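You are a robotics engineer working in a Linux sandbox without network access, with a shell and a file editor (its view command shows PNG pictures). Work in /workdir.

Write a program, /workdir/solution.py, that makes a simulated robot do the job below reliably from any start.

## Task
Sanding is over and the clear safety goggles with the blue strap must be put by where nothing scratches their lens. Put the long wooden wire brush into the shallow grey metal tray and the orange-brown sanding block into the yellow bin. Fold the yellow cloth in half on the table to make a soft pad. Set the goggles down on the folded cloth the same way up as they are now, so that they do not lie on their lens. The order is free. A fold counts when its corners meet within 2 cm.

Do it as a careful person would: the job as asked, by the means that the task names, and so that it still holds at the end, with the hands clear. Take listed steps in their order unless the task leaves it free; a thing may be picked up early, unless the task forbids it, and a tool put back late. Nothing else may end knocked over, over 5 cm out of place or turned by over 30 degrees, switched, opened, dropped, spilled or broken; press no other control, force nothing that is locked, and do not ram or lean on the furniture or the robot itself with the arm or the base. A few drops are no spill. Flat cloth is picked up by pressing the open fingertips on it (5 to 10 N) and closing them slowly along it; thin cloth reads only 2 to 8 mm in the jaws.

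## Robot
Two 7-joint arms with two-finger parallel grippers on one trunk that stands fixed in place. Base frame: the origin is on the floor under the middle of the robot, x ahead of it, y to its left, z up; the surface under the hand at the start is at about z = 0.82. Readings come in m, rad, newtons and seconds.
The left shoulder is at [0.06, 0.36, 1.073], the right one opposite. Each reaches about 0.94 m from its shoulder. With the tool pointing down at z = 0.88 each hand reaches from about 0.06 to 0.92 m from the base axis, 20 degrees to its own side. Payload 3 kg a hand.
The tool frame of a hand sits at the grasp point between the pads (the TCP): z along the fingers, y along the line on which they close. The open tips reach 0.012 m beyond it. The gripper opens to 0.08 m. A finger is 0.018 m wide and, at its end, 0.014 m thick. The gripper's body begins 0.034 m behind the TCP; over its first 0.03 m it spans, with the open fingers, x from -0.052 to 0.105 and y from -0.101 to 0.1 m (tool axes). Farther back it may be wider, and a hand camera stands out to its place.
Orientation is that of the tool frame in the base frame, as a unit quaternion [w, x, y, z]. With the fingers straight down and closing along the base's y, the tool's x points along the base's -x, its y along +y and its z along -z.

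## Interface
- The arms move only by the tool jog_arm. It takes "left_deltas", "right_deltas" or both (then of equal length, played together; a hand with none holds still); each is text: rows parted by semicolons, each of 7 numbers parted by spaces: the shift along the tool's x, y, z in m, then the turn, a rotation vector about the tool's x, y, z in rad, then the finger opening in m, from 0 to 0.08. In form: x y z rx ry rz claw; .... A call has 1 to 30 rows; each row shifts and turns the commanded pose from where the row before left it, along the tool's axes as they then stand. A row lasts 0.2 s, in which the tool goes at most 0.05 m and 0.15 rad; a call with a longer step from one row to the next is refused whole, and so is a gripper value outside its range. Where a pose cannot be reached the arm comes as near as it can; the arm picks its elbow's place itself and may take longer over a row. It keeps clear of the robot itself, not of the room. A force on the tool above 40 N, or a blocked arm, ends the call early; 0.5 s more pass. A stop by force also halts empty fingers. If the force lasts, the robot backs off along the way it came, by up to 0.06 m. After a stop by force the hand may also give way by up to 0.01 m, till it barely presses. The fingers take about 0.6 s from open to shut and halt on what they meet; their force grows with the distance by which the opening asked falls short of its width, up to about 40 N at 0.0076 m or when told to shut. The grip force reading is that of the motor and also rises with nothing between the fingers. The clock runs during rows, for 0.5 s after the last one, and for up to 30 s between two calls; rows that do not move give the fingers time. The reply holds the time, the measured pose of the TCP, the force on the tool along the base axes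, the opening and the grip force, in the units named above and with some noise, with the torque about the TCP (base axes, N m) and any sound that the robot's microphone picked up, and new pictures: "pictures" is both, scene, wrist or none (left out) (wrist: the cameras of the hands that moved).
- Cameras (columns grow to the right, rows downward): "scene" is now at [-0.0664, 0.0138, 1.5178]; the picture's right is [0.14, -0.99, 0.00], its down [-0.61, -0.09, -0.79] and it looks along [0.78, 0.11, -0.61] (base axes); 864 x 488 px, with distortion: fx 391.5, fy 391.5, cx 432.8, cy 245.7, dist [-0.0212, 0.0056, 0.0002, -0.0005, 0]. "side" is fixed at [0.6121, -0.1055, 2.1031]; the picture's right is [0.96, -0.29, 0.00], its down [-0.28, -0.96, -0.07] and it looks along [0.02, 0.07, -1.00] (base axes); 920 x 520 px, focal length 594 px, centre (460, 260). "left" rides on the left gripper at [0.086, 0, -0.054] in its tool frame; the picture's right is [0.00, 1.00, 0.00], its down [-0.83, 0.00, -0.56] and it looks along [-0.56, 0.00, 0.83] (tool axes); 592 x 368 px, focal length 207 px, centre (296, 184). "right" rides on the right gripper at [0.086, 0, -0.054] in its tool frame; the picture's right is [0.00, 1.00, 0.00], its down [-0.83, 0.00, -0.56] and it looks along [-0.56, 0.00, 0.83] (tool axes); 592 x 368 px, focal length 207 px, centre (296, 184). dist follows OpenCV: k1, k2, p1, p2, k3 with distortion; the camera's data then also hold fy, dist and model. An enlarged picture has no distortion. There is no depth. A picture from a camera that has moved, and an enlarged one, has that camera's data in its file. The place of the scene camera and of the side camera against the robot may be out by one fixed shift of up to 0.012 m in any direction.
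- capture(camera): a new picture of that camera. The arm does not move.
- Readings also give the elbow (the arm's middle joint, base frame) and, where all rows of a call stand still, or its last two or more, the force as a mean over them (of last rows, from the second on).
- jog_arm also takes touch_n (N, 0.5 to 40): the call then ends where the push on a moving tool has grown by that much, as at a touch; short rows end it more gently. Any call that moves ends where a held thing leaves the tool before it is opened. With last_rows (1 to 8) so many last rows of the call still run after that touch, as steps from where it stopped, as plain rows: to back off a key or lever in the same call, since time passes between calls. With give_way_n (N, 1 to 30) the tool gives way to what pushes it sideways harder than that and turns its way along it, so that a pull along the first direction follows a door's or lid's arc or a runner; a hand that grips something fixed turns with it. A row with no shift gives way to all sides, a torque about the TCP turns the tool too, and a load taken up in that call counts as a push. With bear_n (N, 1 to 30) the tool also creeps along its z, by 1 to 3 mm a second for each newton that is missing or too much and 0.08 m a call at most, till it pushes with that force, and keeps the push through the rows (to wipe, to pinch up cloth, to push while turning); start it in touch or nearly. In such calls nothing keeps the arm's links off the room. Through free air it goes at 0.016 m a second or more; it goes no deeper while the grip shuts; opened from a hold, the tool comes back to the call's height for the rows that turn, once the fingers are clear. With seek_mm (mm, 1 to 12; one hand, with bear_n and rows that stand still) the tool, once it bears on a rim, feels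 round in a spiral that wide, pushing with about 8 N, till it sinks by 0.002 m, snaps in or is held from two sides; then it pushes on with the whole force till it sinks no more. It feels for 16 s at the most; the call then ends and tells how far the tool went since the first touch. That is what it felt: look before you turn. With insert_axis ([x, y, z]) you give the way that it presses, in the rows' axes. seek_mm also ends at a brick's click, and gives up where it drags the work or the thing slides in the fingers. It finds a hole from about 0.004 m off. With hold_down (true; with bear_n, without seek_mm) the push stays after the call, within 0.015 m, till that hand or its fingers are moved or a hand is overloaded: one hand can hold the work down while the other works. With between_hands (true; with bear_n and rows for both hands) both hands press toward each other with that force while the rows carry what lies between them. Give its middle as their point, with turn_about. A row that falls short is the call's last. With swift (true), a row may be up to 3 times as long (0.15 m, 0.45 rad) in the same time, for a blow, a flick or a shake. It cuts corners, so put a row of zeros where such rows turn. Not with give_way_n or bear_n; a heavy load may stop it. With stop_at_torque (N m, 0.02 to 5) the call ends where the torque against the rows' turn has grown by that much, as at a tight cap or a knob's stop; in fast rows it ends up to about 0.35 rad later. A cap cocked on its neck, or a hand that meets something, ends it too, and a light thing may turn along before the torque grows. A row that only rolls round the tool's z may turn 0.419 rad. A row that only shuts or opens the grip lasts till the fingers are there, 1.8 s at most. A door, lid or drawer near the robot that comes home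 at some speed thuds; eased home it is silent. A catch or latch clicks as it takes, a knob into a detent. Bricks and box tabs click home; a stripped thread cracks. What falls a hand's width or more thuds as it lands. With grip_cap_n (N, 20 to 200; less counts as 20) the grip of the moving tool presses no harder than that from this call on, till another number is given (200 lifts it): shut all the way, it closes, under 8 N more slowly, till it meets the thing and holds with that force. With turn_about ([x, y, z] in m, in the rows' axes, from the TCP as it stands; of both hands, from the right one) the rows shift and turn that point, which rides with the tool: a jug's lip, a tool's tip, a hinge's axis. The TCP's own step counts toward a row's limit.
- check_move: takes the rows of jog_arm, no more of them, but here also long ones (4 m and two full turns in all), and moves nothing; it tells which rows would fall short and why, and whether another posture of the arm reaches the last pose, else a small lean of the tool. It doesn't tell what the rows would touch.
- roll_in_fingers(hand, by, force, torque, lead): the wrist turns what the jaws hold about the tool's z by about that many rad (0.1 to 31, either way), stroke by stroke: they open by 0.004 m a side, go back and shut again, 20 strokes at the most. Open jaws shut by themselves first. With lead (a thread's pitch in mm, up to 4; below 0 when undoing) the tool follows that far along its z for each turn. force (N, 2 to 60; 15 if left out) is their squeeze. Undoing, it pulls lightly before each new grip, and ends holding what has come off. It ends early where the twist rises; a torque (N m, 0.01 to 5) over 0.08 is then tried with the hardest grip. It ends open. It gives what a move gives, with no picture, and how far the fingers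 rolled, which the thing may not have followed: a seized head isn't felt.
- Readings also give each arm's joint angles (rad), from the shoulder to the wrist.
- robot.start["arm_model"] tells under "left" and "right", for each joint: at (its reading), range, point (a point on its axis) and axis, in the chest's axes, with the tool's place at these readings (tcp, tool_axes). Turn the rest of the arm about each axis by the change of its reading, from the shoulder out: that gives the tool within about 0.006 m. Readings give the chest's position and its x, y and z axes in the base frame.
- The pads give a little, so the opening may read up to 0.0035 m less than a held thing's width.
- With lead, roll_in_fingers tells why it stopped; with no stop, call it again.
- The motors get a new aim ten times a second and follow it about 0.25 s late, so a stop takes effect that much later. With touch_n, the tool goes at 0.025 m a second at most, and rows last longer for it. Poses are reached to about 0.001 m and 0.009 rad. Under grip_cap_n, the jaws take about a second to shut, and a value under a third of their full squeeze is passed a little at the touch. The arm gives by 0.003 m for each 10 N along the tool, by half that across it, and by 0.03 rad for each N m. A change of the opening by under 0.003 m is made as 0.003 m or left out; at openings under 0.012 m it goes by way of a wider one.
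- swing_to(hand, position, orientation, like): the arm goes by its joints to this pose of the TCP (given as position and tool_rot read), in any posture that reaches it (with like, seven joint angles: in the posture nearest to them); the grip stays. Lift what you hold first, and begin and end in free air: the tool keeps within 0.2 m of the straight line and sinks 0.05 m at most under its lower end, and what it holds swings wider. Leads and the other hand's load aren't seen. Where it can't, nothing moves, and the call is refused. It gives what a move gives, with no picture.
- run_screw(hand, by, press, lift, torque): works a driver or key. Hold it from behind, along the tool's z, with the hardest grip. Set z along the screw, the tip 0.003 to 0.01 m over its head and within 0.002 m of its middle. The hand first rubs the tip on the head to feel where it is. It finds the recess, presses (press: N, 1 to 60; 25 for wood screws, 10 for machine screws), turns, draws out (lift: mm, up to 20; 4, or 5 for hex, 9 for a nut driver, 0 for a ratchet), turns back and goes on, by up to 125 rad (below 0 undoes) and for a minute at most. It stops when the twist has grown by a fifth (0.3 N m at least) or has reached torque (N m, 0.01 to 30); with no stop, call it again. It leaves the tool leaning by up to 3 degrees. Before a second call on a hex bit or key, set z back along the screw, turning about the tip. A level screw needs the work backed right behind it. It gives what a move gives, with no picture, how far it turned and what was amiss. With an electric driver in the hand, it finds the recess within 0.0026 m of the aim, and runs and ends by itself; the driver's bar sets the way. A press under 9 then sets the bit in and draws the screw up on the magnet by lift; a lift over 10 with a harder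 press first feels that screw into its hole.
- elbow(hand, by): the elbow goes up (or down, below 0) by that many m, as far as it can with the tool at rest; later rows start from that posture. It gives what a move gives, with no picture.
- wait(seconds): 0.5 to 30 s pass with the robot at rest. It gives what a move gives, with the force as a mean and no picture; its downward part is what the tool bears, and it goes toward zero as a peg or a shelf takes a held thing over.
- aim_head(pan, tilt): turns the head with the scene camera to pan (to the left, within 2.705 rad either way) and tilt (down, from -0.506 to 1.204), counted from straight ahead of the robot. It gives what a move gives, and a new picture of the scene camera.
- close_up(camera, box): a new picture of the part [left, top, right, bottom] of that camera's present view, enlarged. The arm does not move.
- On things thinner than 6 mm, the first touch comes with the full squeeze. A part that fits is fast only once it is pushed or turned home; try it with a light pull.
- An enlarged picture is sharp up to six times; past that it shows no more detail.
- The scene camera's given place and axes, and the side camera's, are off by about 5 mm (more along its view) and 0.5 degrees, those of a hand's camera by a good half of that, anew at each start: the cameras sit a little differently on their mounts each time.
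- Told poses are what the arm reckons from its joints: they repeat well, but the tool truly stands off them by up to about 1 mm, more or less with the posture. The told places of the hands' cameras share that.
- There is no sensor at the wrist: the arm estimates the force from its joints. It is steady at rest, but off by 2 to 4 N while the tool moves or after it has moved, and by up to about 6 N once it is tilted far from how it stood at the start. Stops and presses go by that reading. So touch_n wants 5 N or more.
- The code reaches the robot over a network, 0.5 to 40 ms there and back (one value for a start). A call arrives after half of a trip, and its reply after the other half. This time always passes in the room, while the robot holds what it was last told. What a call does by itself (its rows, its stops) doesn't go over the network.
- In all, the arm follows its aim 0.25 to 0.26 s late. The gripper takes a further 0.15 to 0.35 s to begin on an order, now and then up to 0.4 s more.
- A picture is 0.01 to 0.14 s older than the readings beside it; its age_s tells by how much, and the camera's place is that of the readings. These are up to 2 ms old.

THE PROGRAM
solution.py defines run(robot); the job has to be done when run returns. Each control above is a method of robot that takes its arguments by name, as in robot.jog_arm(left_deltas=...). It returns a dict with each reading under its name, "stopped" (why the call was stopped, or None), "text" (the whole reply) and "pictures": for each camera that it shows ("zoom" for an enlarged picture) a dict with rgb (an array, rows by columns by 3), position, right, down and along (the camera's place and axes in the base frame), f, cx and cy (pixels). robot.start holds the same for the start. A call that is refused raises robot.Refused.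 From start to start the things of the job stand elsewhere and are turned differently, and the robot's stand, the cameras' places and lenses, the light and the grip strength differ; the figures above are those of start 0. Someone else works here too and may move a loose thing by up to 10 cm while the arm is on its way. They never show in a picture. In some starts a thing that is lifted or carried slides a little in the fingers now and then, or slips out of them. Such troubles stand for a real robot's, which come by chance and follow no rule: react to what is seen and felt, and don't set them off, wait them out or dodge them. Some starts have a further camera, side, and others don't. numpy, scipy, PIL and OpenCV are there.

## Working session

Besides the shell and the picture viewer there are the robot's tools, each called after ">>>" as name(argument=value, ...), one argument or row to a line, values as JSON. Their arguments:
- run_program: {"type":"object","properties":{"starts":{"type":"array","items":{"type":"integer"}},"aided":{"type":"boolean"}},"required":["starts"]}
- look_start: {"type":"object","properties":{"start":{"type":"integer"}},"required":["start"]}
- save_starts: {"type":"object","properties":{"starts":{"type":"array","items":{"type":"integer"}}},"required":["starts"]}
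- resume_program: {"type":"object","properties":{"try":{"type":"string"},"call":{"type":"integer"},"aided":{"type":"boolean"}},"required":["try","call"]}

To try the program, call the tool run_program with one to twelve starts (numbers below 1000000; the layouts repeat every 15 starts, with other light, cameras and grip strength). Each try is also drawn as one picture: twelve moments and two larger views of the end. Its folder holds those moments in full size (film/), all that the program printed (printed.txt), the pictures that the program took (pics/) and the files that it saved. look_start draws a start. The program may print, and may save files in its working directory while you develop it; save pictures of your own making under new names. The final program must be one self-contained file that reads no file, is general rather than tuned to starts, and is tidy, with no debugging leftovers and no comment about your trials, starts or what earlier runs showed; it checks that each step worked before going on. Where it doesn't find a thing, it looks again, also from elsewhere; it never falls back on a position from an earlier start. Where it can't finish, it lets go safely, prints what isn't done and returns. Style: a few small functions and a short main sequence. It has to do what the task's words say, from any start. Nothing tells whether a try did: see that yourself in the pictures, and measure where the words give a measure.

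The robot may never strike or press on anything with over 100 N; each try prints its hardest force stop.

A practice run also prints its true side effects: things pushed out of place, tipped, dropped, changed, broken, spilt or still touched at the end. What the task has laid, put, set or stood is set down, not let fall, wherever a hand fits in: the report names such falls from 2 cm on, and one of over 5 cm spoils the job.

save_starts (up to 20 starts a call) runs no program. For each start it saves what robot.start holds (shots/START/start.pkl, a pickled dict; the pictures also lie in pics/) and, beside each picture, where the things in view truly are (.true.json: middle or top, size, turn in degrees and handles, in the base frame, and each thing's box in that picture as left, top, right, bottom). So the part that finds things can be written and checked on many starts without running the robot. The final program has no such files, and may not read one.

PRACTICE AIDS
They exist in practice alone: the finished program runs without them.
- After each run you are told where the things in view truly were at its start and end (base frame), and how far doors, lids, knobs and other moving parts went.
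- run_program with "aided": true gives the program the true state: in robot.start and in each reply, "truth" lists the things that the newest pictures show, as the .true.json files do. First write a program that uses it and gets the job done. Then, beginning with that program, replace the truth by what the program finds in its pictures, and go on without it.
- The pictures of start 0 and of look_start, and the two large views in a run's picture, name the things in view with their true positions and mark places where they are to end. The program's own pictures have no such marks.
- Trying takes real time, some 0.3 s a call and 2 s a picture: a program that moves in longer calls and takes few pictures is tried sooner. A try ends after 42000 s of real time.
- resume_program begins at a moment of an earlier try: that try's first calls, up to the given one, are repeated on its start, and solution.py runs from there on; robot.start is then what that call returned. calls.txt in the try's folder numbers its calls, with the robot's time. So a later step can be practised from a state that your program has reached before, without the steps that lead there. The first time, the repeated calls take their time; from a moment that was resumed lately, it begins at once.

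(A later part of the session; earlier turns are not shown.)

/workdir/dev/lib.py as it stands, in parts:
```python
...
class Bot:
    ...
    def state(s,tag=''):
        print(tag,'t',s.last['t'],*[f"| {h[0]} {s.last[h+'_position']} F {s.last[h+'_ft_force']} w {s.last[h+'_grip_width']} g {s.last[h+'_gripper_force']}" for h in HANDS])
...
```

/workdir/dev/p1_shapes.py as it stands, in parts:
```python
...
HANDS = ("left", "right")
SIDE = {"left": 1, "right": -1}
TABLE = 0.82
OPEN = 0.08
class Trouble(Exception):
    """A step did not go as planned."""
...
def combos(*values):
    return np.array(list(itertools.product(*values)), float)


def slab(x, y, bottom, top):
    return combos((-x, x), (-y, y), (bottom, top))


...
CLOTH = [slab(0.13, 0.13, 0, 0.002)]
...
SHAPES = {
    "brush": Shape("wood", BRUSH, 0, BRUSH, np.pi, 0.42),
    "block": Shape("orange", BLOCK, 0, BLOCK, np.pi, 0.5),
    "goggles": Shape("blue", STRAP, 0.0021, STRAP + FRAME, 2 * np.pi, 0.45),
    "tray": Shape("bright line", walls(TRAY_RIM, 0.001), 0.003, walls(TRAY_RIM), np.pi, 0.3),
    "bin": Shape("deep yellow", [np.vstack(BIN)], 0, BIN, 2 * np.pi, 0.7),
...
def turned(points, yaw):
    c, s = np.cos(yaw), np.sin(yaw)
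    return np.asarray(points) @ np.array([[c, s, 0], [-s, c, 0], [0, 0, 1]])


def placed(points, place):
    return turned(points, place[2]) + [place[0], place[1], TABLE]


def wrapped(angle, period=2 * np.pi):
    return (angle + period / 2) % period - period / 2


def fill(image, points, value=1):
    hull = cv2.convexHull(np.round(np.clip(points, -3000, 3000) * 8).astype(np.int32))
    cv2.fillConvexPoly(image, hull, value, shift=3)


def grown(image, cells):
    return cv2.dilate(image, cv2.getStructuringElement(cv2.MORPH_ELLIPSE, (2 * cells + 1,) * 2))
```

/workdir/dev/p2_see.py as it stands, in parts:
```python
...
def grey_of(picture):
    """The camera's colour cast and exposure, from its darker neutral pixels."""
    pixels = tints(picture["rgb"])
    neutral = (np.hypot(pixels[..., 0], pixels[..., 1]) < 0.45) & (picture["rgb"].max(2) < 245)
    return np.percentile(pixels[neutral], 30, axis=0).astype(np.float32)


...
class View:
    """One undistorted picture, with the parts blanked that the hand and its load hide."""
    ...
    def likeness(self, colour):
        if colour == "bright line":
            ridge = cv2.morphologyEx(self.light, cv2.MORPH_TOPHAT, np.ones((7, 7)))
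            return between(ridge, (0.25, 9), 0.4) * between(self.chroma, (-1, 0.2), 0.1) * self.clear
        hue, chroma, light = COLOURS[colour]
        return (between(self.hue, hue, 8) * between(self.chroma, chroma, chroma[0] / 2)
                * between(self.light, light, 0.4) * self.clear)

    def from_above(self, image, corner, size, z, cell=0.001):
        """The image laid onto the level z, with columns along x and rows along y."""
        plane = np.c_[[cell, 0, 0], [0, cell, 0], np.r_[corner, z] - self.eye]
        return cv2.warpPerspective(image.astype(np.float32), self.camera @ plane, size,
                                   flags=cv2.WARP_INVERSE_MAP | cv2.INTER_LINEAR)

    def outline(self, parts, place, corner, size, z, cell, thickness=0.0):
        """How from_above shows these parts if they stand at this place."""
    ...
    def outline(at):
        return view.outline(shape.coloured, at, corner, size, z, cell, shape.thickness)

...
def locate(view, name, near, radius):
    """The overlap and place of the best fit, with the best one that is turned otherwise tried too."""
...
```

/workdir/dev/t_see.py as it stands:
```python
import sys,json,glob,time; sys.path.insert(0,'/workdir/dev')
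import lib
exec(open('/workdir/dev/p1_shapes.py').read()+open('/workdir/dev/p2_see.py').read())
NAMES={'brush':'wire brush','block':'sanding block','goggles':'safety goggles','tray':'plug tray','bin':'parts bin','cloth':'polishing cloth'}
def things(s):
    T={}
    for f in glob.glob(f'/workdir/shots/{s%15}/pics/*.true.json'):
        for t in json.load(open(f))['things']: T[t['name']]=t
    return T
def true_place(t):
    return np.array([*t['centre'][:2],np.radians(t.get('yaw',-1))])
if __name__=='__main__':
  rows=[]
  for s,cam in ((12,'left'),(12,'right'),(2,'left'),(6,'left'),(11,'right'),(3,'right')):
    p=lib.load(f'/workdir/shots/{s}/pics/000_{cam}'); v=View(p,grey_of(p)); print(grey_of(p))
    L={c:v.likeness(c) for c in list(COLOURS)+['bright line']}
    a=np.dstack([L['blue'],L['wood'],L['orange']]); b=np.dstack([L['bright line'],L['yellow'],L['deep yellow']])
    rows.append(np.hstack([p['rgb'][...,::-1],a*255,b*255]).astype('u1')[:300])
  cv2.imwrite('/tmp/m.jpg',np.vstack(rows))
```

```bash
cd /workdir && cat > dev/p3_move.py <<'E'

# ---------------------------------------------------------------- moving

DOWN = np.diag([-1.0, 1.0, -1.0])
HOVER = np.array([0, 0, 0.13, 0, 0, 0])


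def prism(section, half_width):
    return np.array([(x, y, z) for x, z in section for y in (-half_width, half_width)])


BODY = combos((-0.021, 0.021), (-0.101, 0.101), (-0.11, -0.034))
FITTINGS = [combos((-0.052, -0.031), (-0.016, 0.016), (-0.08, -0.043)),
            prism([(0.075, -0.061), (0.094, -0.049), (0.091, -0.085), (0.11, -0.072)], 0.014),
            prism([(0.028, -0.087), (0.08, -0.067), (0.028, -0.097), (0.08, -0.077)], 0.006)]


def fingers(opening):
    section = [(0, 0.012), (0.014, 0.012), (0, -0.034), (0.028, -0.034)]
    return [np.array([(x, side * (opening / 2 + y), z) for y, z in section for x in (-0.009, 0.009)]) for side in (-1, 1)]


def edge_points(boxes, spacing=0.009):
    return np.unique(np.vstack([np.linspace(box[i], box[i | bit], int(np.linalg.norm(box[i] - box[i | bit]) / spacing) + 2)
                                for box in boxes for i in range(8) for bit in (1, 2, 4) if not i & bit]).round(4), axis=0)


def axes_of(poses):
    """Tool axes. At yaw 0 the camera is on the robot's side; pitch raises the camera."""
    return Rotation.from_euler("ZXY", poses[..., 3:]).as_matrix() @ DOWN


def shoulder(hand):
    return np.array([0.06, 0.36 * SIDE[hand], 1.073])


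def twist(hand, poses):
    """How far the last joint is from the middle of its range."""
    out = poses[..., :2] - shoulder(hand)[:2]
    return wrapped(poses[..., 3] - np.arctan2(out[..., 1], out[..., 0]) + SIDE[hand] * np.pi / 4)


def unwound(hand, pose):
    out = pose[:2] - shoulder(hand)[:2]
    return np.r_[pose[:3], np.arctan2(out[1], out[0]) - SIDE[hand] * np.pi / 4 + twist(hand, pose), pose[4:]]


def stretch(hand, poses):
    """Distance from the shoulder to the wrist, which a straight arm makes 0.719."""
    fingers_way = axes_of(poses)[..., 2]
    flange = poses[..., :3] - 0.207 * fingers_way - shoulder(hand)
    along = np.sum(flange * fingers_way, -1)
    return np.hypot(along, np.sqrt(np.sum(flange ** 2, -1) - along ** 2) - 0.088)


def drawn_in(hand, pose):
    out = pose[:2] - shoulder(hand)[:2]
    return np.r_[shoulder(hand)[:2] + out * min(1, 0.68 / np.linalg.norm(out)), pose[2:]]


class Arms:
    def __init__(self, robot):
        self.robot, self.state = robot, robot.start
        self.claw = dict.fromkeys(HANDS, OPEN)

    def pose(self, hand):
        w, x, y, z = self.state[hand + "_tool_rot"]
        turn = Rotation.from_quat([x, y, z, w]) * Rotation.from_matrix(DOWN)
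        return unwound(hand, np.r_[self.state[hand + "_position"], turn.as_euler("ZXY")])

    def width(self, hand):
        return self.state[hand + "_grip_width"]

    def jog(self, rows, **options):
        """Plays each hand's rows. Gives the reason if they were stopped."""
        for first in range(0, len(next(iter(rows.values()))), 30):
            texts = {hand + "_deltas": "; ".join(" ".join(f"{value:.5f}" for value in row) for row in rows[hand][first:first + 30])
                     for hand in rows}
            self.state = self.robot.jog_arm(**texts, **options)
            if self.state["stopped"]:
                return self.state["stopped"]

    def move(self, paths, step=0.04, **options):
        """Takes each hand through its poses in straight lines. Gives the reason if that was stopped."""
        ways = {hand: np.array([self.pose(hand)] + [unwound(hand, pose) for pose in path]) for hand, path in paths.items()}
        legs = np.abs([np.diff(way, axis=0) for way in ways.values()])
        counts = np.ceil(np.maximum(np.linalg.norm(legs[..., :3], axis=-1) / step, legs[..., 3:].sum(-1) / 0.14).max(0))
        rows = {}
        for hand, way in ways.items():
            poses = np.vstack([way[:1]] + [np.linspace(a, b, int(n) + 1)[1:] for a, b, n in zip(way, way[1:], counts)] + [way[-1:]])
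            axes = Rotation.from_matrix(axes_of(poses))
            back = axes[:-1].inv()
            rows[hand] = np.c_[back.apply(np.diff(poses[:, :3], axis=0)), (back * axes[1:]).as_rotvec(), [self.claw[hand]] * len(back)]
        return self.jog(rows, **options)

    def go(self, paths, step=0.04):
        """A move through free air, which has to arrive."""
        for _ in range(2):
            stopped = self.move(paths, step)
            if stopped:
                raise Trouble(stopped)
            if all(close(self.pose(hand), path[-1], 0.005, 0.06) for hand, path in paths.items()):
                return
            paths = {hand: path[-1:] for hand, path in paths.items()}
        raise Trouble("an arm did not get to its pose")

    def travel(self, goals):
        """Goes to poses above the bench: up first, and turning only away from the back wall."""
        paths = {}
        for hand, goal in goals.items():
            start = self.pose(hand)
            start[2] = max(start[2], min(goal[2], TABLE + 0.16))
            paths[hand] = [start, start, goal, goal] if close(start, goal, 0.15, 0.5) else [
                start, drawn_in(hand, start), drawn_in(hand, goal), goal]
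        paths = {hand: path for hand, path in paths.items() if not close(self.pose(hand), path[-1], 0.003, 0.02)}
        if paths:
            self.go(paths)

    def grip(self, openings, **options):
        self.claw.update(openings)
        self.jog({hand: [[0] * 6 + [opening]] * 2 for hand, opening in openings.items()}, **options)


def close(pose, other, distance, angle):
    return np.linalg.norm(pose[:3] - other[:3]) < distance and np.abs(wrapped(pose[3:] - other[3:])).max() < angle

E
cat > dev/p4_plan.py <<'E'

# ---------------------------------------------------------------- choosing grips and spots

MAP_CORNER, MAP_SIZE, MAP_CELL = np.array([0.2, -1.0]), (550, 900), 0.002
CLEARANCES = ((0.014, 0), (0.008, 1), (0.004, 3))  # room left round the hand, and the cost of having no more

# Where a thing is gripped (across, height), the top of the gripped faces, how far along it the grip may lie,
# the jaws' opening, the widths that it may read, the squeeze, and how far the hand may pitch and roll.
Handle = namedtuple("Handle", "across height top along opening widths squeeze pitches rolls")
HANDLES = {
    "brush": Handle(0, 0.025, 0.038, np.linspace(-0.08, 0.08, 7), 0.06, (0.01, 0.043), 200, (-15, 0, 12, 24, 36, 48), (8, 16, 24)),
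    "block": Handle(0, 0.023, 0.031, np.linspace(-0.036, 0.036, 7), OPEN, (0.028, 0.073), 200, (-12, 0, 10, 20, 30, 40, 50), (5, 10, 15, 20)),
    "goggles": Handle(-0.057, 0.066, 0.076, (0,), 0.07, (0.015, 0.055), 20, (0, 15, 30), (8,)),
}

# Where a thing goes: into or onto what, that one's inner half size and floor height, the thing's feet,
# and the spots there to choose from.
Goal = namedtuple("Goal", "name half_size floor feet spots")
GOALS = {
    "brush": Goal("tray", (0.127, 0.082), 0.004, slab(0.115, 0.014, 0, 0),
                  combos((0,), (-0.03, 0, 0.03), np.radians((-24, -12, 0, 12, 24, 156, 168, 180, 192, 204)))),
    "block": Goal("bin", (0.072, 0.107), 0.004, slab(0.056, 0.034, 0, 0),
                  np.r_[combos((-0.005, 0, 0.005), np.arange(-0.06, 0.01, 0.012), (0, np.pi)),
                        combos((0,), (-0.03, 0.03), (np.pi / 2, -np.pi / 2))]),
    "goggles": Goal("pad", (0.0625, 0.13), 0.004, np.array([(-0.04, -0.045, 0), (0.04, -0.045, 0), (0, 0.075, 0)]),
                    combos((0,), (0,), (0, np.pi))),
}

Grip = namedtuple("Grip", "hand flip along pitch")
Plan = namedtuple("Plan", "cost grip pose spot")


def map_cells(points):
    cells = np.clip(((points[..., :2] - MAP_CORNER) / MAP_CELL + 0.5).astype(int), 0, np.array(MAP_SIZE) - 1)
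    return cells[..., 1], cells[..., 0]


def height_map(things):
    heights = np.zeros(MAP_SIZE[::-1], np.float32)
    parts = [placed(part, place) for name, place in things.items() for part in SHAPES[name].solid]
    for part in sorted(parts, key=lambda part: part[:, 2].max()):
        fill(heights, (part[:, :2] - MAP_CORNER) / MAP_CELL, part[:, 2].max())
    return heights


def margin(name, place, goal_place):
    """How far inside its goal's edges a thing's feet are."""
    feet = turned(placed(GOALS[name].feet, place) - [*goal_place[:2], 0], -goal_place[2])
    return np.min(GOALS[name].half_size - np.abs(feet[:, :2]))


def goal_spots(name, goal_place):
    """Rows of (x, y, yaw, floor height, cost)."""
    goal = GOALS[name]
    places = [np.r_[placed([*spot[:2], 0], goal_place)[:2], goal_place[2] + spot[2]] for spot in goal.spots]
    margins = np.array([margin(name, place, goal_place) for place in places])
    return np.c_[places, [goal.floor] * len(places), np.maximum(0.018 - margins, 0) / 0.005][margins > 0.007]


def hand_poses(name, grip, spots):
    """The hand's poses, at each roll, for a thing at these spots, with what each costs by itself."""
    handle = HANDLES[name]
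    rolls = np.radians(np.r_[0, handle.rolls, np.negative(handle.rolls)])
    spots, roll = np.repeat(spots, len(rolls), 0), np.tile(rolls, len(spots))
    x, y, yaw, floor, cost = spots.T
    poses = np.c_[x + grip.along * np.cos(yaw) - handle.across * np.sin(yaw), y + grip.along * np.sin(yaw) + handle.across * np.cos(yaw),
                  TABLE + floor + handle.height, yaw + grip.flip, roll, np.full(len(x), grip.pitch)]
    reach = np.maximum(stretch(grip.hand, poses), stretch(grip.hand, poses + HOVER))
    cost = cost + (roll / 0.22) ** 2 + np.maximum(reach - 0.69, 0) / 0.015 + np.maximum(abs(twist(grip.hand, poses)) - 2, 0)
    usable = (reach < 0.714) & (abs(twist(grip.hand, poses)) < 2.55)
    return poses[usable], cost[usable], spots[usable]


def rises(poses, points, maps):
    """How far each pose has to be raised to clear each of the height maps."""
    points = poses[:, None, :3] + points @ axes_of(poses).transpose(0, 2, 1)
    cells = map_cells(points)
    return np.maximum([(heights[cells] - points[..., 2]).max(1, initial=0) for heights in maps], 0)


def best_pose(name, grip, spots, maps, points, failed, taking):
    """The cheapest way for this grip to take a thing from a spot, or to set it down at one of several."""
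    handle = HANDLES[name]
    poses, cost, spots = hand_poses(name, grip, spots)
    if not len(poses):
        return Plan(np.inf, grip, None, None)
    for pose in failed:
        cost = cost + 4 * (np.abs(wrapped(poses - pose)[:, [0, 1, 3, 4, 5]] * [15, 15, 1, 1, 1]).max(1) < 0.15)
    rise = rises(poses, points, maps)
    higher_tip = handle.height - 0.012 + handle.widths[1] / 2 * np.abs(np.sin(poses[:, 4]))
    most_rise = handle.top - 0.003 - higher_tip if taking else 0.042
    cost = np.where(rise <= most_rise, cost + np.array(CLEARANCES)[:, 1:] + rise / 0.004, np.inf)
    level, best = np.unravel_index(np.argmin(cost), cost.shape)
    return Plan(cost[level, best], grip, poses[best] + [0, 0, rise[level, best], 0, 0, 0], spots[best])


def grips_of(name):
    handle = HANDLES[name]
    return [Grip(*grip) for grip in itertools.product(HANDS, (0, np.pi), handle.along, np.radians(handle.pitches))]


def awkwardness(grip):
    return (grip.along / 0.06) ** 2 + (grip.pitch / 0.6) ** 2

E
cat > dev/p5_bench.py <<'E'

# ---------------------------------------------------------------- the bench

SURVEY = ({"left": (0.46, 0.24, 1.23), "right": (0.46, -0.27, 1.23)},
          {"left": (0.58, 0.33, 1.2), "right": (0.6, -0.16, 1.2)},
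          {"left": (0.52, 0.08, 1.2), "right": (0.56, -0.46, 1.2)})
ASIDE = {"left": np.array([0.4, 0.58, 1.15, 0, 0, 0]), "right": np.array([0.4, -0.72, 1.15, 0, 0, 0])}


class Bench:
    """What is known of the things on the bench, and the looks that keep it up to date."""

    def __init__(self, robot):
        self.robot, self.arms = robot, Arms(robot)
        self.grey = {hand: grey_of(robot.start["pictures"][hand]) for hand in HANDS}
        self.wanted = ["cloth", "bin", "tray", "block", "brush", "goggles"]
        self.places, self.held, self.failed = {}, {}, []
        self.far_edge, self.fixtures = None, None

    def view(self, hand):
        pose = self.arms.pose(hand)
        parts = [BODY] + fingers(self.arms.width(hand)) + (self.held[hand].parts if hand in self.held else [])
        picture = self.robot.capture(camera=hand)["pictures"][hand]
        return View(picture, self.grey[hand], [pose[:3] + part @ axes_of(pose).T for part in parts])

    def loose(self):
        return [name for name in self.wanted if name not in [load.name for load in self.held.values()]]

    def survey(self, needed):
        """Looks over the whole bench, from other places too while something that is needed stays unseen."""
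        for stations in SURVEY:
            self.arms.travel({hand: np.r_[stations[hand], 0, 0, self.held[hand].grip.pitch if hand in self.held else 0] for hand in HANDS})
            views = [self.view(hand) for hand in HANDS]
            for name in self.loose():
                fit, place = max((locate(view, name, (0.68, y), 0.3) for view, y in zip(views, (0.25, -0.25))), key=lambda fit: fit[0])
                if fit > SHAPES[name].least_fit:
                    self.places[name] = place
                    needed = [other for other in needed if other != name]
            if not needed:
                break
        if self.fixtures is None and self.places:
            self.map_fixtures(views)
        if needed:
            raise Trouble("cannot see the " + " or the ".join(needed))

    def map_fixtures(self, views):
        """Maps the other coloured things, and the bench's back wall and front lip by the cabinet's foot."""
        coloured = np.zeros(MAP_SIZE[::-1], np.uint8)
        for view in views:
            colour = np.max([view.likeness(colour) for colour in ("yellow", "deep yellow", "blue")], 0)
            known = sum(view.outline(SHAPES[name].solid, place, MAP_CORNER, MAP_SIZE, TABLE, MAP_CELL, 0.02) for name, place in self.places.items())
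            coloured |= (view.from_above(colour, MAP_CORNER, MAP_SIZE, TABLE, MAP_CELL) > 0.5) & (known == 0)
        coloured = cv2.morphologyEx(coloured, cv2.MORPH_OPEN, np.ones((9, 9)))
        x = MAP_CORNER[0] + MAP_CELL * np.arange(MAP_SIZE[0])
        cabinet = coloured[coloured[:, x > 1.06].mean(1) > 0.5]
        last_bare = [x[(row == 0) & (x < 1.07)].max() for row in cabinet]
        self.far_edge = np.percentile(last_bare, 30) if last_bare else max(place[0] for place in self.places.values()) + 0.05
        self.fixtures = np.float32(TABLE + 0.042 * coloured * (x < self.far_edge - 0.02))
        self.fixtures[:, x < self.far_edge - 0.597] = TABLE + 0.066
        self.fixtures[:, x > self.far_edge + 0.072] = 2

    def look(self, hand, name, radius=0.13):
        """Finds a thing near its last place with a hand's camera, and brings its neighbours up to date."""
        view, seen = self.view(hand), False
        for other in self.loose():
            if other in self.places and (other == name or np.linalg.norm(self.places[other][:2] - view.eye[:2]) < 0.25):
                fit, place = locate(view, other, self.places[other], radius if other == name else 0.11)
                if fit > SHAPES[other].least_fit + (0 if other == name else 0.15):
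                    self.places[other], seen = place, seen or other == name
        return seen

    def maps(self, name=None):
        """Heights that the hand has to stay above, one map for each clearance."""
        things = {other: self.places[other] for other in self.loose() if other in self.places and other not in ("cloth", "pad")}
        own = grown(height_map({name: things.pop(name)}), 2) + 0.002 if name in things else 0
        others = np.maximum(height_map(things), self.fixtures)
        return [np.maximum(own, np.maximum(grown(others + (others > TABLE + 0.01) * np.float32(room / 2), round(room / MAP_CELL)), TABLE + 0.003))
                for room, _ in CLEARANCES]

    def free_spots(self, name, towards):
        """Bare places on the bench to put a thing by for a new grip, cheapest near the given point."""
        others = {other: place for other, place in self.places.items() if other != name}
        taken = np.float32(self.fixtures > TABLE + 0.01)
        for other, place in others.items():
            fill(taken, (placed(np.vstack(SHAPES[other].solid), place)[:, :2] - MAP_CORNER) / MAP_CELL)
        room = cv2.distanceTransform(np.uint8(taken == 0), cv2.DIST_L2, 5) * MAP_CELL
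        sideways = [place[1] for place in self.places.values()]
        spots = combos(np.arange(self.far_edge - 0.55, self.far_edge - 0.05, 0.02), np.arange(min(sideways), max(sideways), 0.02),
                       np.radians(np.arange(0, 360, 30)))
        rim = edge_points([combos(*np.c_[np.vstack(SHAPES[name].solid).min(0), np.vstack(SHAPES[name].solid).max(0)])], 0.02)
        rim = rim[:, 0] + 1j * rim[:, 1]
        rims = (spots[:, 0] + 1j * spots[:, 1])[:, None] + np.exp(1j * spots[:, 2:]) * rim
        free = room[map_cells(np.dstack([rims.real, rims.imag]))].min(1)
        cost = (np.maximum(np.linalg.norm(spots[:, :2] - towards[:2], axis=1) - 0.74, 0) / 0.025 + np.maximum(0.035 - free, 0) / 0.01
                + np.linalg.norm(spots[:, :2] - self.places[name][:2], axis=1) / 0.1)
        spots = np.c_[spots, np.zeros(len(spots)), cost][(free > 0.012) & (rims.real.max(1) < self.far_edge - 0.01)]
        return spots[np.argsort(spots[:, 4])[:80]]

E
cat > dev/p6_job.py <<'E'

# ---------------------------------------------------------------- taking and putting

Load = namedtuple("Load", "name grip height parts direct")


def planner(bench, name):
    """Gives a function that finds a grip's best pose at some spots, on the bench as it now is."""
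    maps, points = bench.maps(name), edge_points([BODY] + FITTINGS + fingers(HANDLES[name].opening))
    return lambda grip, spots, taking=False: best_pose(name, grip, spots, maps, points, bench.failed, taking)


def plan_taking(bench, name):
    """The best grip for the whole way, or for putting the thing by where a better grip can be had."""
    best = planner(bench, name)
    here, there = np.r_[bench.places[name], 0, 0][None], goal_spots(name, bench.places[GOALS[name].name])
    takes = [best(grip, here, True) for grip in grips_of(name)]
    takes = [take._replace(cost=take.cost + awkwardness(take.grip) - 0.7 * close(take.pose + HOVER, bench.arms.pose(take.grip.hand), 0.03, 0.2))
             for take in takes if np.isfinite(take.cost)]
    if not takes:
        raise Trouble(f"no grip reaches the {name}")
    direct = min((take._replace(cost=take.cost + best(take.grip, there).cost) for take in takes), key=lambda plan: plan.cost)
    if direct.cost > 7:
        last = min((best(grip, there) for grip in grips_of(name)), key=lambda plan: plan.cost + awkwardness(plan.grip))
        if not np.isfinite(last.cost):
            raise Trouble(f"no pose reaches the {GOALS[name].name}")
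        spots = bench.free_spots(name, shoulder(last.grip.hand))
        relay = min((take._replace(cost=take.cost + best(take.grip, spots).cost, spot=shoulder(last.grip.hand))
                     for take in sorted(takes, key=lambda plan: plan.cost)[:25]), key=lambda plan: plan.cost)
        if relay.cost + last.cost + awkwardness(last.grip) + 3 < direct.cost:
            return relay
    if not np.isfinite(direct.cost):
        raise Trouble(f"no way to bring the {name} nearer")
    return direct._replace(spot=None)


def plan_putting(bench, hand, towards):
    load = bench.held[hand]
    spots = goal_spots(load.name, bench.places[GOALS[load.name].name]) if towards is None else bench.free_spots(load.name, towards)
    spots[:, 3] += load.height
    plan = planner(bench, load.name)(load.grip, spots)
    if not np.isfinite(plan.cost):
        raise Trouble(f"no pose to set the {load.name} down")
    return plan


def hover_over(bench, make_plan, watched):
    """Hovers over the planned pose and looks again, until what it sees no longer changes the plan."""
    plan = make_plan()
    for _ in range(6):
        hand = plan.grip.hand
        bench.arms.travel({other: ASIDE[other] for other in HANDS if other != hand})
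        bench.arms.travel({hand: plan.pose + HOVER})
        if watched and not bench.look(hand, watched):
            bench.failed.append(plan.pose)
            bench.survey([watched])
        plan = make_plan()
        if close(bench.arms.pose(plan.grip.hand), plan.pose + HOVER, 0.025, 0.18):
            bench.arms.go({hand: [plan.pose + HOVER]})
            return plan
    raise Trouble("the plan keeps changing")


def take(bench, name):
    """Picks a thing up. Gives the hand, and the point to bring it towards if it needs a second grip."""
    arms, handle = bench.arms, HANDLES[name]
    plan = hover_over(bench, lambda: plan_taking(bench, name), name)
    hand = plan.grip.hand
    arms.grip({hand: handle.opening})
    if arms.move({hand: [plan.pose]}, 0.005, touch_n=8) and arms.pose(hand)[2] > plan.pose[2] + 0.004:
        bench.failed.append(plan.pose)
        raise Trouble(f"the hand met something on its way down to the {name}")
    arms.grip({hand: 0}, grip_cap_n=handle.squeeze)
    if not handle.widths[0] < arms.width(hand) < handle.widths[1]:
        raise Trouble(f"the jaws missed the {name}")
    level = plan.pose * [1, 1, 1, 1, 0, 1]
    parts = [(placed(part, bench.places[name]) - level[:3]) @ axes_of(level) for part in SHAPES[name].solid]
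    bench.held[hand] = Load(name, plan.grip, plan.pose[2] - TABLE - handle.height, parts, plan.spot is None)
    arms.go({hand: [plan.pose + HOVER]}, 0.025)
    return hand, plan.spot


def put(bench, hand, towards):
    """Sets the held thing down in its goal, or on a free spot towards a point, and lets go."""
    arms, name = bench.arms, bench.held[hand].name
    for _ in range(3):
        plan = hover_over(bench, lambda: plan_putting(bench, hand, towards), GOALS[name].name if towards is None else None)
        if arms.width(hand) < HANDLES[name].widths[0]:
            raise Trouble(f"the {name} slipped out")
        (arms.move({hand: [plan.pose + HOVER * 0.15]}, 0.005, touch_n=8)
         or arms.move({hand: [plan.pose - HOVER * 0.02]}, 0.002, touch_n=5))
        if arms.pose(hand)[2] < plan.pose[2] + 0.018:
            arms.grip({hand: HANDLES[name].opening})
            bench.places[name] = plan.spot[:3]
            del bench.held[hand]
            return arms.go({hand: [plan.pose + HOVER]}, 0.025)
        bench.failed.append(plan.pose)
    raise Trouble(f"something is in the way under the {name}")


def let_go(bench):
    """Sets down whatever is still held, on a free spot if one is in reach, and lifts the open hands."""
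    arms = bench.arms
    for hand in HANDS:
        if hand in bench.held and arms.width(hand) > 0.008:
            try:
                put(bench, hand, shoulder(hand))
            except Trouble:
                arms.move({hand: [np.r_[arms.pose(hand)[:2], TABLE + 0.02, arms.pose(hand)[3:]]]}, 0.004, touch_n=6)
        bench.held.pop(hand, None)
        if arms.claw[hand] < 0.03:
            arms.grip({hand: 0.06})
        if arms.pose(hand)[2] < TABLE + 0.14:
            arms.move({hand: [arms.pose(hand) + HOVER]}, 0.025)


def in_goal(bench, name):
    return margin(name, bench.places[name], bench.places[GOALS[name].name]) > -0.004


def put_away(bench, name):
    """Brings a thing to its goal, in as many grips as it takes, until it is seen there."""
    reason, sure = f"the {name} is not seen in its place", name in bench.places and GOALS[name].name in bench.places
    for _ in range(7):
        try:
            if not sure:
                bench.survey([name, GOALS[name].name])
            if in_goal(bench, name):
                return
            hand, towards = take(bench, name)
            put(bench, hand, towards)
            sure = bench.look(hand, name, 0.06)
        except Trouble as trouble:
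            print(f"{name}: {trouble}")
            reason, sure = trouble, False
            let_go(bench)
    if not (sure and in_goal(bench, name)):
        raise Trouble(reason)

E
cat > dev/p7_cloth.py <<'E'

# ---------------------------------------------------------------- folding

# The way of the pinched middle line as (forward, up): lifted till both halves hang, then laid down as it is drawn away.
LIFT = ((0, 0.145), (-0.11, 0.145))
LAY_DOWN = ((-0.09, 0.125), (-0.03, 0.104), (0.03, 0.064), (0.075, 0.03), (0.09, 0.024))
PINCH = 0.06


def cloth_corners(view, place, side):
    """The far and the near corner on one side of the cloth."""
    corner, size = place[:2] - 0.22, (440, 440)
    yellow = cv2.morphologyEx(np.uint8(view.from_above(view.likeness("yellow"), corner, size, TABLE + 0.001) > 0.4), cv2.MORPH_OPEN, np.ones((3, 3)))
    yellow &= view.outline(CLOTH, place, corner, size, TABLE, 0.001, 0.025)
    points = corner + 0.001 * np.argwhere(yellow)[:, ::-1]
    ways = turned([(1, side, 0), (-1, side, 0)], wrapped(place[2], np.pi / 2))[:, :2]
    return points[np.argmax(points @ ways.T, axis=0)]


def pinch_poses(middles):
    """Poses for pinching a little inside the middles of the two side edges, with the cameras outward."""
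    across = (middles["left"] - middles["right"]) / np.linalg.norm(middles["left"] - middles["right"])
    yaw = np.arctan2(across[1], across[0]) - np.pi / 2
    poses = {hand: np.r_[middles[hand] - SIDE[hand] * 0.025 * across, TABLE + 0.001, yaw - SIDE[hand] * np.pi / 2, 0, 0] for hand in HANDS}
    return poses, np.array([across[1], -across[0]])


def shifted(poses, forward, way):
    return {hand: [pose + np.r_[forward * ahead, up, 0, 0, 0] for ahead, up in way] for hand, pose in poses.items()}


def hover_over_cloth(bench):
    for _ in range(4):
        place = bench.places["cloth"]
        rough = {hand: placed([0, 0.13 * SIDE[hand], 0], [*place[:2], wrapped(place[2], np.pi / 2)])[:2] for hand in HANDS}
        bench.arms.travel({hand: pose + HOVER * 1.2 for hand, pose in pinch_poses(rough)[0].items()})
        middles = {hand: cloth_corners(bench.view(hand), place, SIDE[hand]).mean(0) for hand in HANDS}
        return pinch_poses(middles)


def pinch(arms, poses, forward):
    arms.grip(dict.fromkeys(HANDS, PINCH))
    arms.go(shifted(poses, forward, [(0, 0.15), (0, 0.08)]))
    arms.move(shifted(poses, forward, [(0, 0.016)]), 0.005, touch_n=8)
    arms.jog(dict.fromkeys(HANDS, [[0] * 6 + [PINCH]] * 5), bear_n=8)
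    closing = [[0, 0, 0, 0, 0, 0.003 * (-1) ** row, PINCH * (1 - row / 10)] for row in range(1, 11)] + [[0] * 7]
    arms.jog(dict.fromkeys(HANDS, closing), bear_n=8, grip_cap_n=200)
    arms.claw = dict.fromkeys(HANDS, 0)


def fold(bench):
    arms = bench.arms
    poses, forward = hover_over_cloth(bench)
    pinch(arms, poses, forward)
    arms.go(shifted(poses, forward, LIFT), 0.015)
    arms.jog(dict.fromkeys(HANDS, [[0] * 7] * 2))
    arms.go(shifted(poses, forward, LAY_DOWN), 0.012)
    arms.grip(dict.fromkeys(HANDS, 0.05))
    arms.go(shifted(poses, forward, [(0.09, 0.16)]), 0.03)
    bench.wanted[0] = "pad"
    del bench.places["cloth"]
    bench.survey(["pad"])

E
cat > dev/p8_main.py <<'E'

def run(robot):
    bench = Bench(robot)
    steps = [("finding the things", lambda: bench.survey(bench.wanted)),
             ("block into the bin", lambda: put_away(bench, "block")),
             ("brush into the tray", lambda: put_away(bench, "brush")),
             ("folding the cloth", lambda: fold(bench)),
             ("goggles onto the cloth", lambda: put_away(bench, "goggles"))]
    for label, step in steps:
        try:
            step()
        except Trouble as trouble:
            print(f"Not done: {label} ({trouble})")
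            let_go(bench)
    bench.arms.travel(ASIDE)
E
cat > dev/build.sh <<'E'
cd /workdir/dev && cat p1_*.py p2_*.py p3_*.py p4_*.py p5_*.py p6_*.py p7_*.py p8_*.py > main.py
E
sh dev/build.sh
cat > dev/t_plan.py <<'E'
import sys,time; sys.path.insert(0,'/workdir/dev')
from t_see import things,true_place,NAMES
from main import *
import pickle
def mk(s):
    class R: start=pickle.load(open(f'/workdir/shots/{s}/start.pkl','rb'))
    b=Bench(R); T=things(s)
    b.places={n:true_place(T[k]) for n,k in NAMES.items()}
    views=[View(R.start['pictures'][h],b.grey[h],[b.arms.pose(h)[:3]+p@axes_of(b.arms.pose(h)).T for p in [BODY]+fingers(.08)]) for h in HANDS]
    b.map_fixtures(views); b.true_far=T['body repair table top']['top'][0]+0.308
    return b
def f(p): return f"{p.cost:4.1f} {p.grip.hand[0]} s{p.grip.along*1000:3.0f} ypr {np.degrees(wrapped(p.pose[[3,5,4]])).round()} z{(p.pose[2]-TABLE)*1000:3.0f} r{stretch(p.grip.hand,p.pose):.3f}"
def sim(b,name):
    out=[]
    for k in range(3):
        t0=time.time()
        try:
            p=plan_taking(b,name); h=p.grip.hand; dt=time.time()-t0
            b.held[h]=Load(name,p.grip,p.pose[2]-TABLE-HANDLES[name].height,[],True)
            q=plan_putting(b,h,p.spot)
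        except Trouble as e: out.append(str(e)); b.held={}; break
        out.append(f'take {f(p)} -> {"goal" if p.spot is None else "RELAY "+str(q.spot[:2].round(2))} {f(q)} ({dt:.1f}s)'); b.held={}; b.places[name]=q.spot[:3]
        if p.spot is None: break
    return out
if __name__=='__main__':
  for s in eval(sys.argv[1]):
    b=mk(s); print('==',s,'far err',round(b.far_edge-b.true_far,3))
    for name in ('block','brush','goggles'):
        if name=='goggles': c=b.places.pop('cloth'); b.places['pad']=c+[0.05,0,0]; b.wanted[0]='pad'
        for o in sim(b,name): print('  ',name[:5],o)
E
(python3 dev/t_plan.py 'range(8)' > /tmp/o1 2>&1 & python3 dev/t_plan.py 'range(8,15)' > /tmp/o2 2>&1; wait); cat /tmp/o1 /tmp/o2
```

```text
== 0 far err -0.006
   block take 10.8 r s-36 ypr [-30. -12.  10.] z 26 r0.702 -> goal  7.4 r s-36 ypr [ 23. -12. -10.] z 51 r0.651 (0.5s)
   brush take  3.0 l s-53 ypr [ 51. -15.   0.] z 25 r0.671 -> goal  2.0 l s-53 ypr [-66. -15.   0.] z 29 r0.696 (0.1s)
   goggl take  0.0 l s  0 ypr [-69.   0.   0.] z 66 r0.515 -> goal  0.0 l s  0 ypr [179.   0.   0.] z 70 r0.616 (0.0s)
== 1 far err -0.008
   block take  5.9 r s-36 ypr [ 47. -12.  -5.] z 23 r0.704 -> goal  4.1 r s-36 ypr [ 28. -12.   0.] z 34 r0.683 (0.1s)
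   brush take  5.0 l s-53 ypr [-37. -15.   0.] z 25 r0.665 -> goal  3.0 l s-53 ypr [-78. -15.   8.] z 29 r0.707 (0.0s)
   goggl take  0.0 l s  0 ypr [-26.   0.   0.] z 66 r0.490 -> goal  0.0 l s  0 ypr [-1.  0.  0.] z 70 r0.615 (0.0s)
== 2 far err -0.006
   block take  8.4 r s-36 ypr [70.  0.  0.] z 23 r0.624 -> goal  8.0 r s-36 ypr [ 43.   0. -10.] z 51 r0.535 (1.0s)
   brush take  3.4 l s-53 ypr [-35. -15.   0.] z 25 r0.638 -> goal  2.4 l s-53 ypr [-66. -15.   0.] z 29 r0.703 (0.1s)
   goggl take  0.0 l s  0 ypr [-113.    0.    0.] z 66 r0.348 -> goal  0.0 l s  0 ypr [-1.  0.  0.] z 70 r0.601 (0.0s)
== 3 far err -0.004
   block take  3.5 r s 36 ypr [163.  20.   0.] z 24 r0.694 -> RELAY [ 0.67 -0.12]  2.1 r s 36 ypr [-180.   20.    0.] z 24 r0.480 (1.3s)
   block take  5.4 r s 36 ypr [ 0.  0. -5.] z 23 r0.544 -> goal  3.9 r s 36 ypr [-79.   0.   5.] z 27 r0.585 (0.4s)
   brush take  0.9 l s  0 ypr [-105.  -15.    8.] z 25 r0.675 -> goal  0.4 l s  0 ypr [-114.  -15.    0.] z 29 r0.660 (0.1s)
   goggl take  0.0 l s  0 ypr [-46.   0.   0.] z 66 r0.432 -> goal  0.0 l s  0 ypr [179.   0.   0.] z 70 r0.546 (0.0s)
== 4 far err -0.012
   block take  1.8 r s 36 ypr [-39.   0.   5.] z 23 r0.690 -> goal  0.8 r s 36 ypr [-20.   0.   0.] z 29 r0.643 (0.3s)
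   brush take  0.7 l s-27 ypr [ 27. -15.   0.] z 25 r0.658 -> goal  0.4 l s-27 ypr [-66. -15.   0.] z 29 r0.667 (0.1s)
   goggl take  0.0 l s  0 ypr [-143.    0.    0.] z 66 r0.291 -> goal  0.0 l s  0 ypr [-1.  0.  0.] z 70 r0.546 (0.0s)
== 5 far err 0.002
   block take  3.7 r s 36 ypr [129.   0. -10.] z 24 r0.708 -> goal  0.6 r s 36 ypr [-84.   0.   0.] z 29 r0.597 (0.2s)
   brush take  0.5 l s  0 ypr [ 26. -15.   0.] z 25 r0.644 -> goal  0.4 l s  0 ypr [-66. -15.   0.] z 29 r0.660 (0.1s)
   goggl take  0.0 l s  0 ypr [-33.   0.   0.] z 66 r0.344 -> goal  0.0 l s  0 ypr [179.   0.   0.] z 70 r0.547 (0.0s)
== 6 far err -0.01
   block take  8.4 r s 24 ypr [ 34. -12.   0.] z 23 r0.691 -> goal  7.8 r s 24 ypr [ 41. -12. -10.] z 50 r0.617 (0.6s)
   brush take  3.4 l s 80 ypr [  5. -15.   0.] z 25 r0.691 -> goal  1.2 l s 80 ypr [-90. -15.   0.] z 29 r0.666 (0.0s)
   goggl take  0.0 l s  0 ypr [17.  0.  0.] z 66 r0.382 -> goal  0.0 l s  0 ypr [-1.  0.  0.] z 70 r0.616 (0.0s)
== 7 far err -0.008
   block take  8.0 r s  0 ypr [77.  0.  0.] z 23 r0.523 -> goal  8.0 r s  0 ypr [ 69.   0. -10.] z 51 r0.660 (0.8s)
   brush take  0.4 l s  0 ypr [-73.   0.   0.] z 25 r0.628 -> goal  0.4 l s  0 ypr [-114.    0.    0.] z 29 r0.633 (0.1s)
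   goggl take  0.0 l s  0 ypr [24.  0.  0.] z 66 r0.362 -> goal  0.0 l s  0 ypr [179.   0.   0.] z 70 r0.478 (0.0s)
== 8 far err -0.004
   block take  0.9 r s 36 ypr [46. 10.  0.] z 23 r0.669 -> goal  0.4 r s 36 ypr [ 3. 10.  0.] z 27 r0.642 (0.3s)
   brush take  0.4 l s  0 ypr [-39.   0.   0.] z 25 r0.620 -> goal  0.4 l s  0 ypr [-114.    0.    0.] z 29 r0.677 (0.2s)
   goggl take  0.0 l s  0 ypr [2. 0. 0.] z 66 r0.461 -> goal  0.0 l s  0 ypr [179.   0.   0.] z 70 r0.478 (0.0s)
== 9 far err -0.012
   block take  2.7 r s-36 ypr [106.   0.  -5.] z 23 r0.705 -> goal  0.8 r s-36 ypr [-7.  0.  0.] z 29 r0.612 (0.2s)
   brush take  0.5 l s  0 ypr [ -8. -15.   0.] z 25 r0.648 -> goal  0.4 l s  0 ypr [-66. -15.   0.] z 29 r0.661 (0.1s)
   goggl take  0.0 l s  0 ypr [-12.   0.   0.] z 66 r0.447 -> goal  0.0 l s  0 ypr [179.   0.   0.] z 70 r0.505 (0.0s)
== 10 far err -0.002
   block take  1.1 r s 36 ypr [-46.  10.   0.] z 23 r0.523 -> goal  0.7 r s 36 ypr [-3. 10.  0.] z 27 r0.682 (0.5s)
   brush take  0.4 l s  0 ypr [-88.   0.   0.] z 25 r0.638 -> goal  0.4 l s  0 ypr [-114.    0.    0.] z 29 r0.623 (0.2s)
   goggl take  0.0 l s  0 ypr [3. 0. 0.] z 66 r0.404 -> goal  0.0 l s  0 ypr [179.   0.   0.] z 70 r0.478 (0.0s)
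== 11 far err -0.01
   block take  3.5 r s 24 ypr [-177.   30.    0.] z 23 r0.685 -> RELAY [ 0.82 -0.22]  2.4 r s 24 ypr [120.  30.   0.] z 23 r0.654 (0.5s)
   block take 10.8 r s 12 ypr [-60.  10.   5.] z 23 r0.676 -> goal 10.5 r s 12 ypr [ 92.  10. -20.] z 39 r0.712 (0.7s)
   brush take  3.5 r s 53 ypr [-163.   24.    0.] z 25 r0.701 -> goal  1.3 r s 53 ypr [102.  24.   0.] z 29 r0.518 (0.1s)
   goggl take  0.0 l s  0 ypr [-12.   0.   0.] z 66 r0.500 -> goal  0.0 l s  0 ypr [179.   0.   0.] z 70 r0.609 (0.0s)
== 12 far err 0.0
   block take  9.1 r s 24 ypr [ 60. -12.   0.] z 23 r0.659 -> goal  8.8 r s 24 ypr [ 67. -12.  -5.] z 56 r0.509 (1.0s)
   brush take  1.4 l s 27 ypr [-82. -15.   8.] z 25 r0.690 -> goal  0.4 l s 27 ypr [-114.  -15.    0.] z 29 r0.592 (0.1s)
   goggl take  0.0 l s  0 ypr [-39.   0.   0.] z 66 r0.414 -> goal  0.0 l s  0 ypr [179.   0.   0.] z 70 r0.478 (0.0s)
== 13 far err -0.014
   block no grip reaches the block
   brush take  2.3 l s-27 ypr [-14. -15.   0.] z 25 r0.654 -> goal  1.9 l s-27 ypr [-66. -15.   0.] z 29 r0.710 (0.1s)
   goggl take  0.0 l s  0 ypr [-41.   0.   0.] z 66 r0.447 -> goal  0.0 l s  0 ypr [179.   0.   0.] z 70 r0.604 (0.0s)
== 14 far err -0.004
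   block take  1.2 r s 36 ypr [97.  0.  0.] z 23 r0.616 -> goal  0.8 r s 36 ypr [-24.   0.   0.] z 29 r0.658 (0.4s)
   brush take  3.3 l s 53 ypr [ 21. -15.  -8.] z 25 r0.697 -> goal  1.3 l s 53 ypr [-78. -15.   0.] z 29 r0.686 (0.1s)
   goggl take  0.0 l s  0 ypr [-148.    0.    0.] z 66 r0.345 -> goal  0.0 l s  0 ypr [-1.  0.  0.] z 70 r0.604 (0.0s)
```

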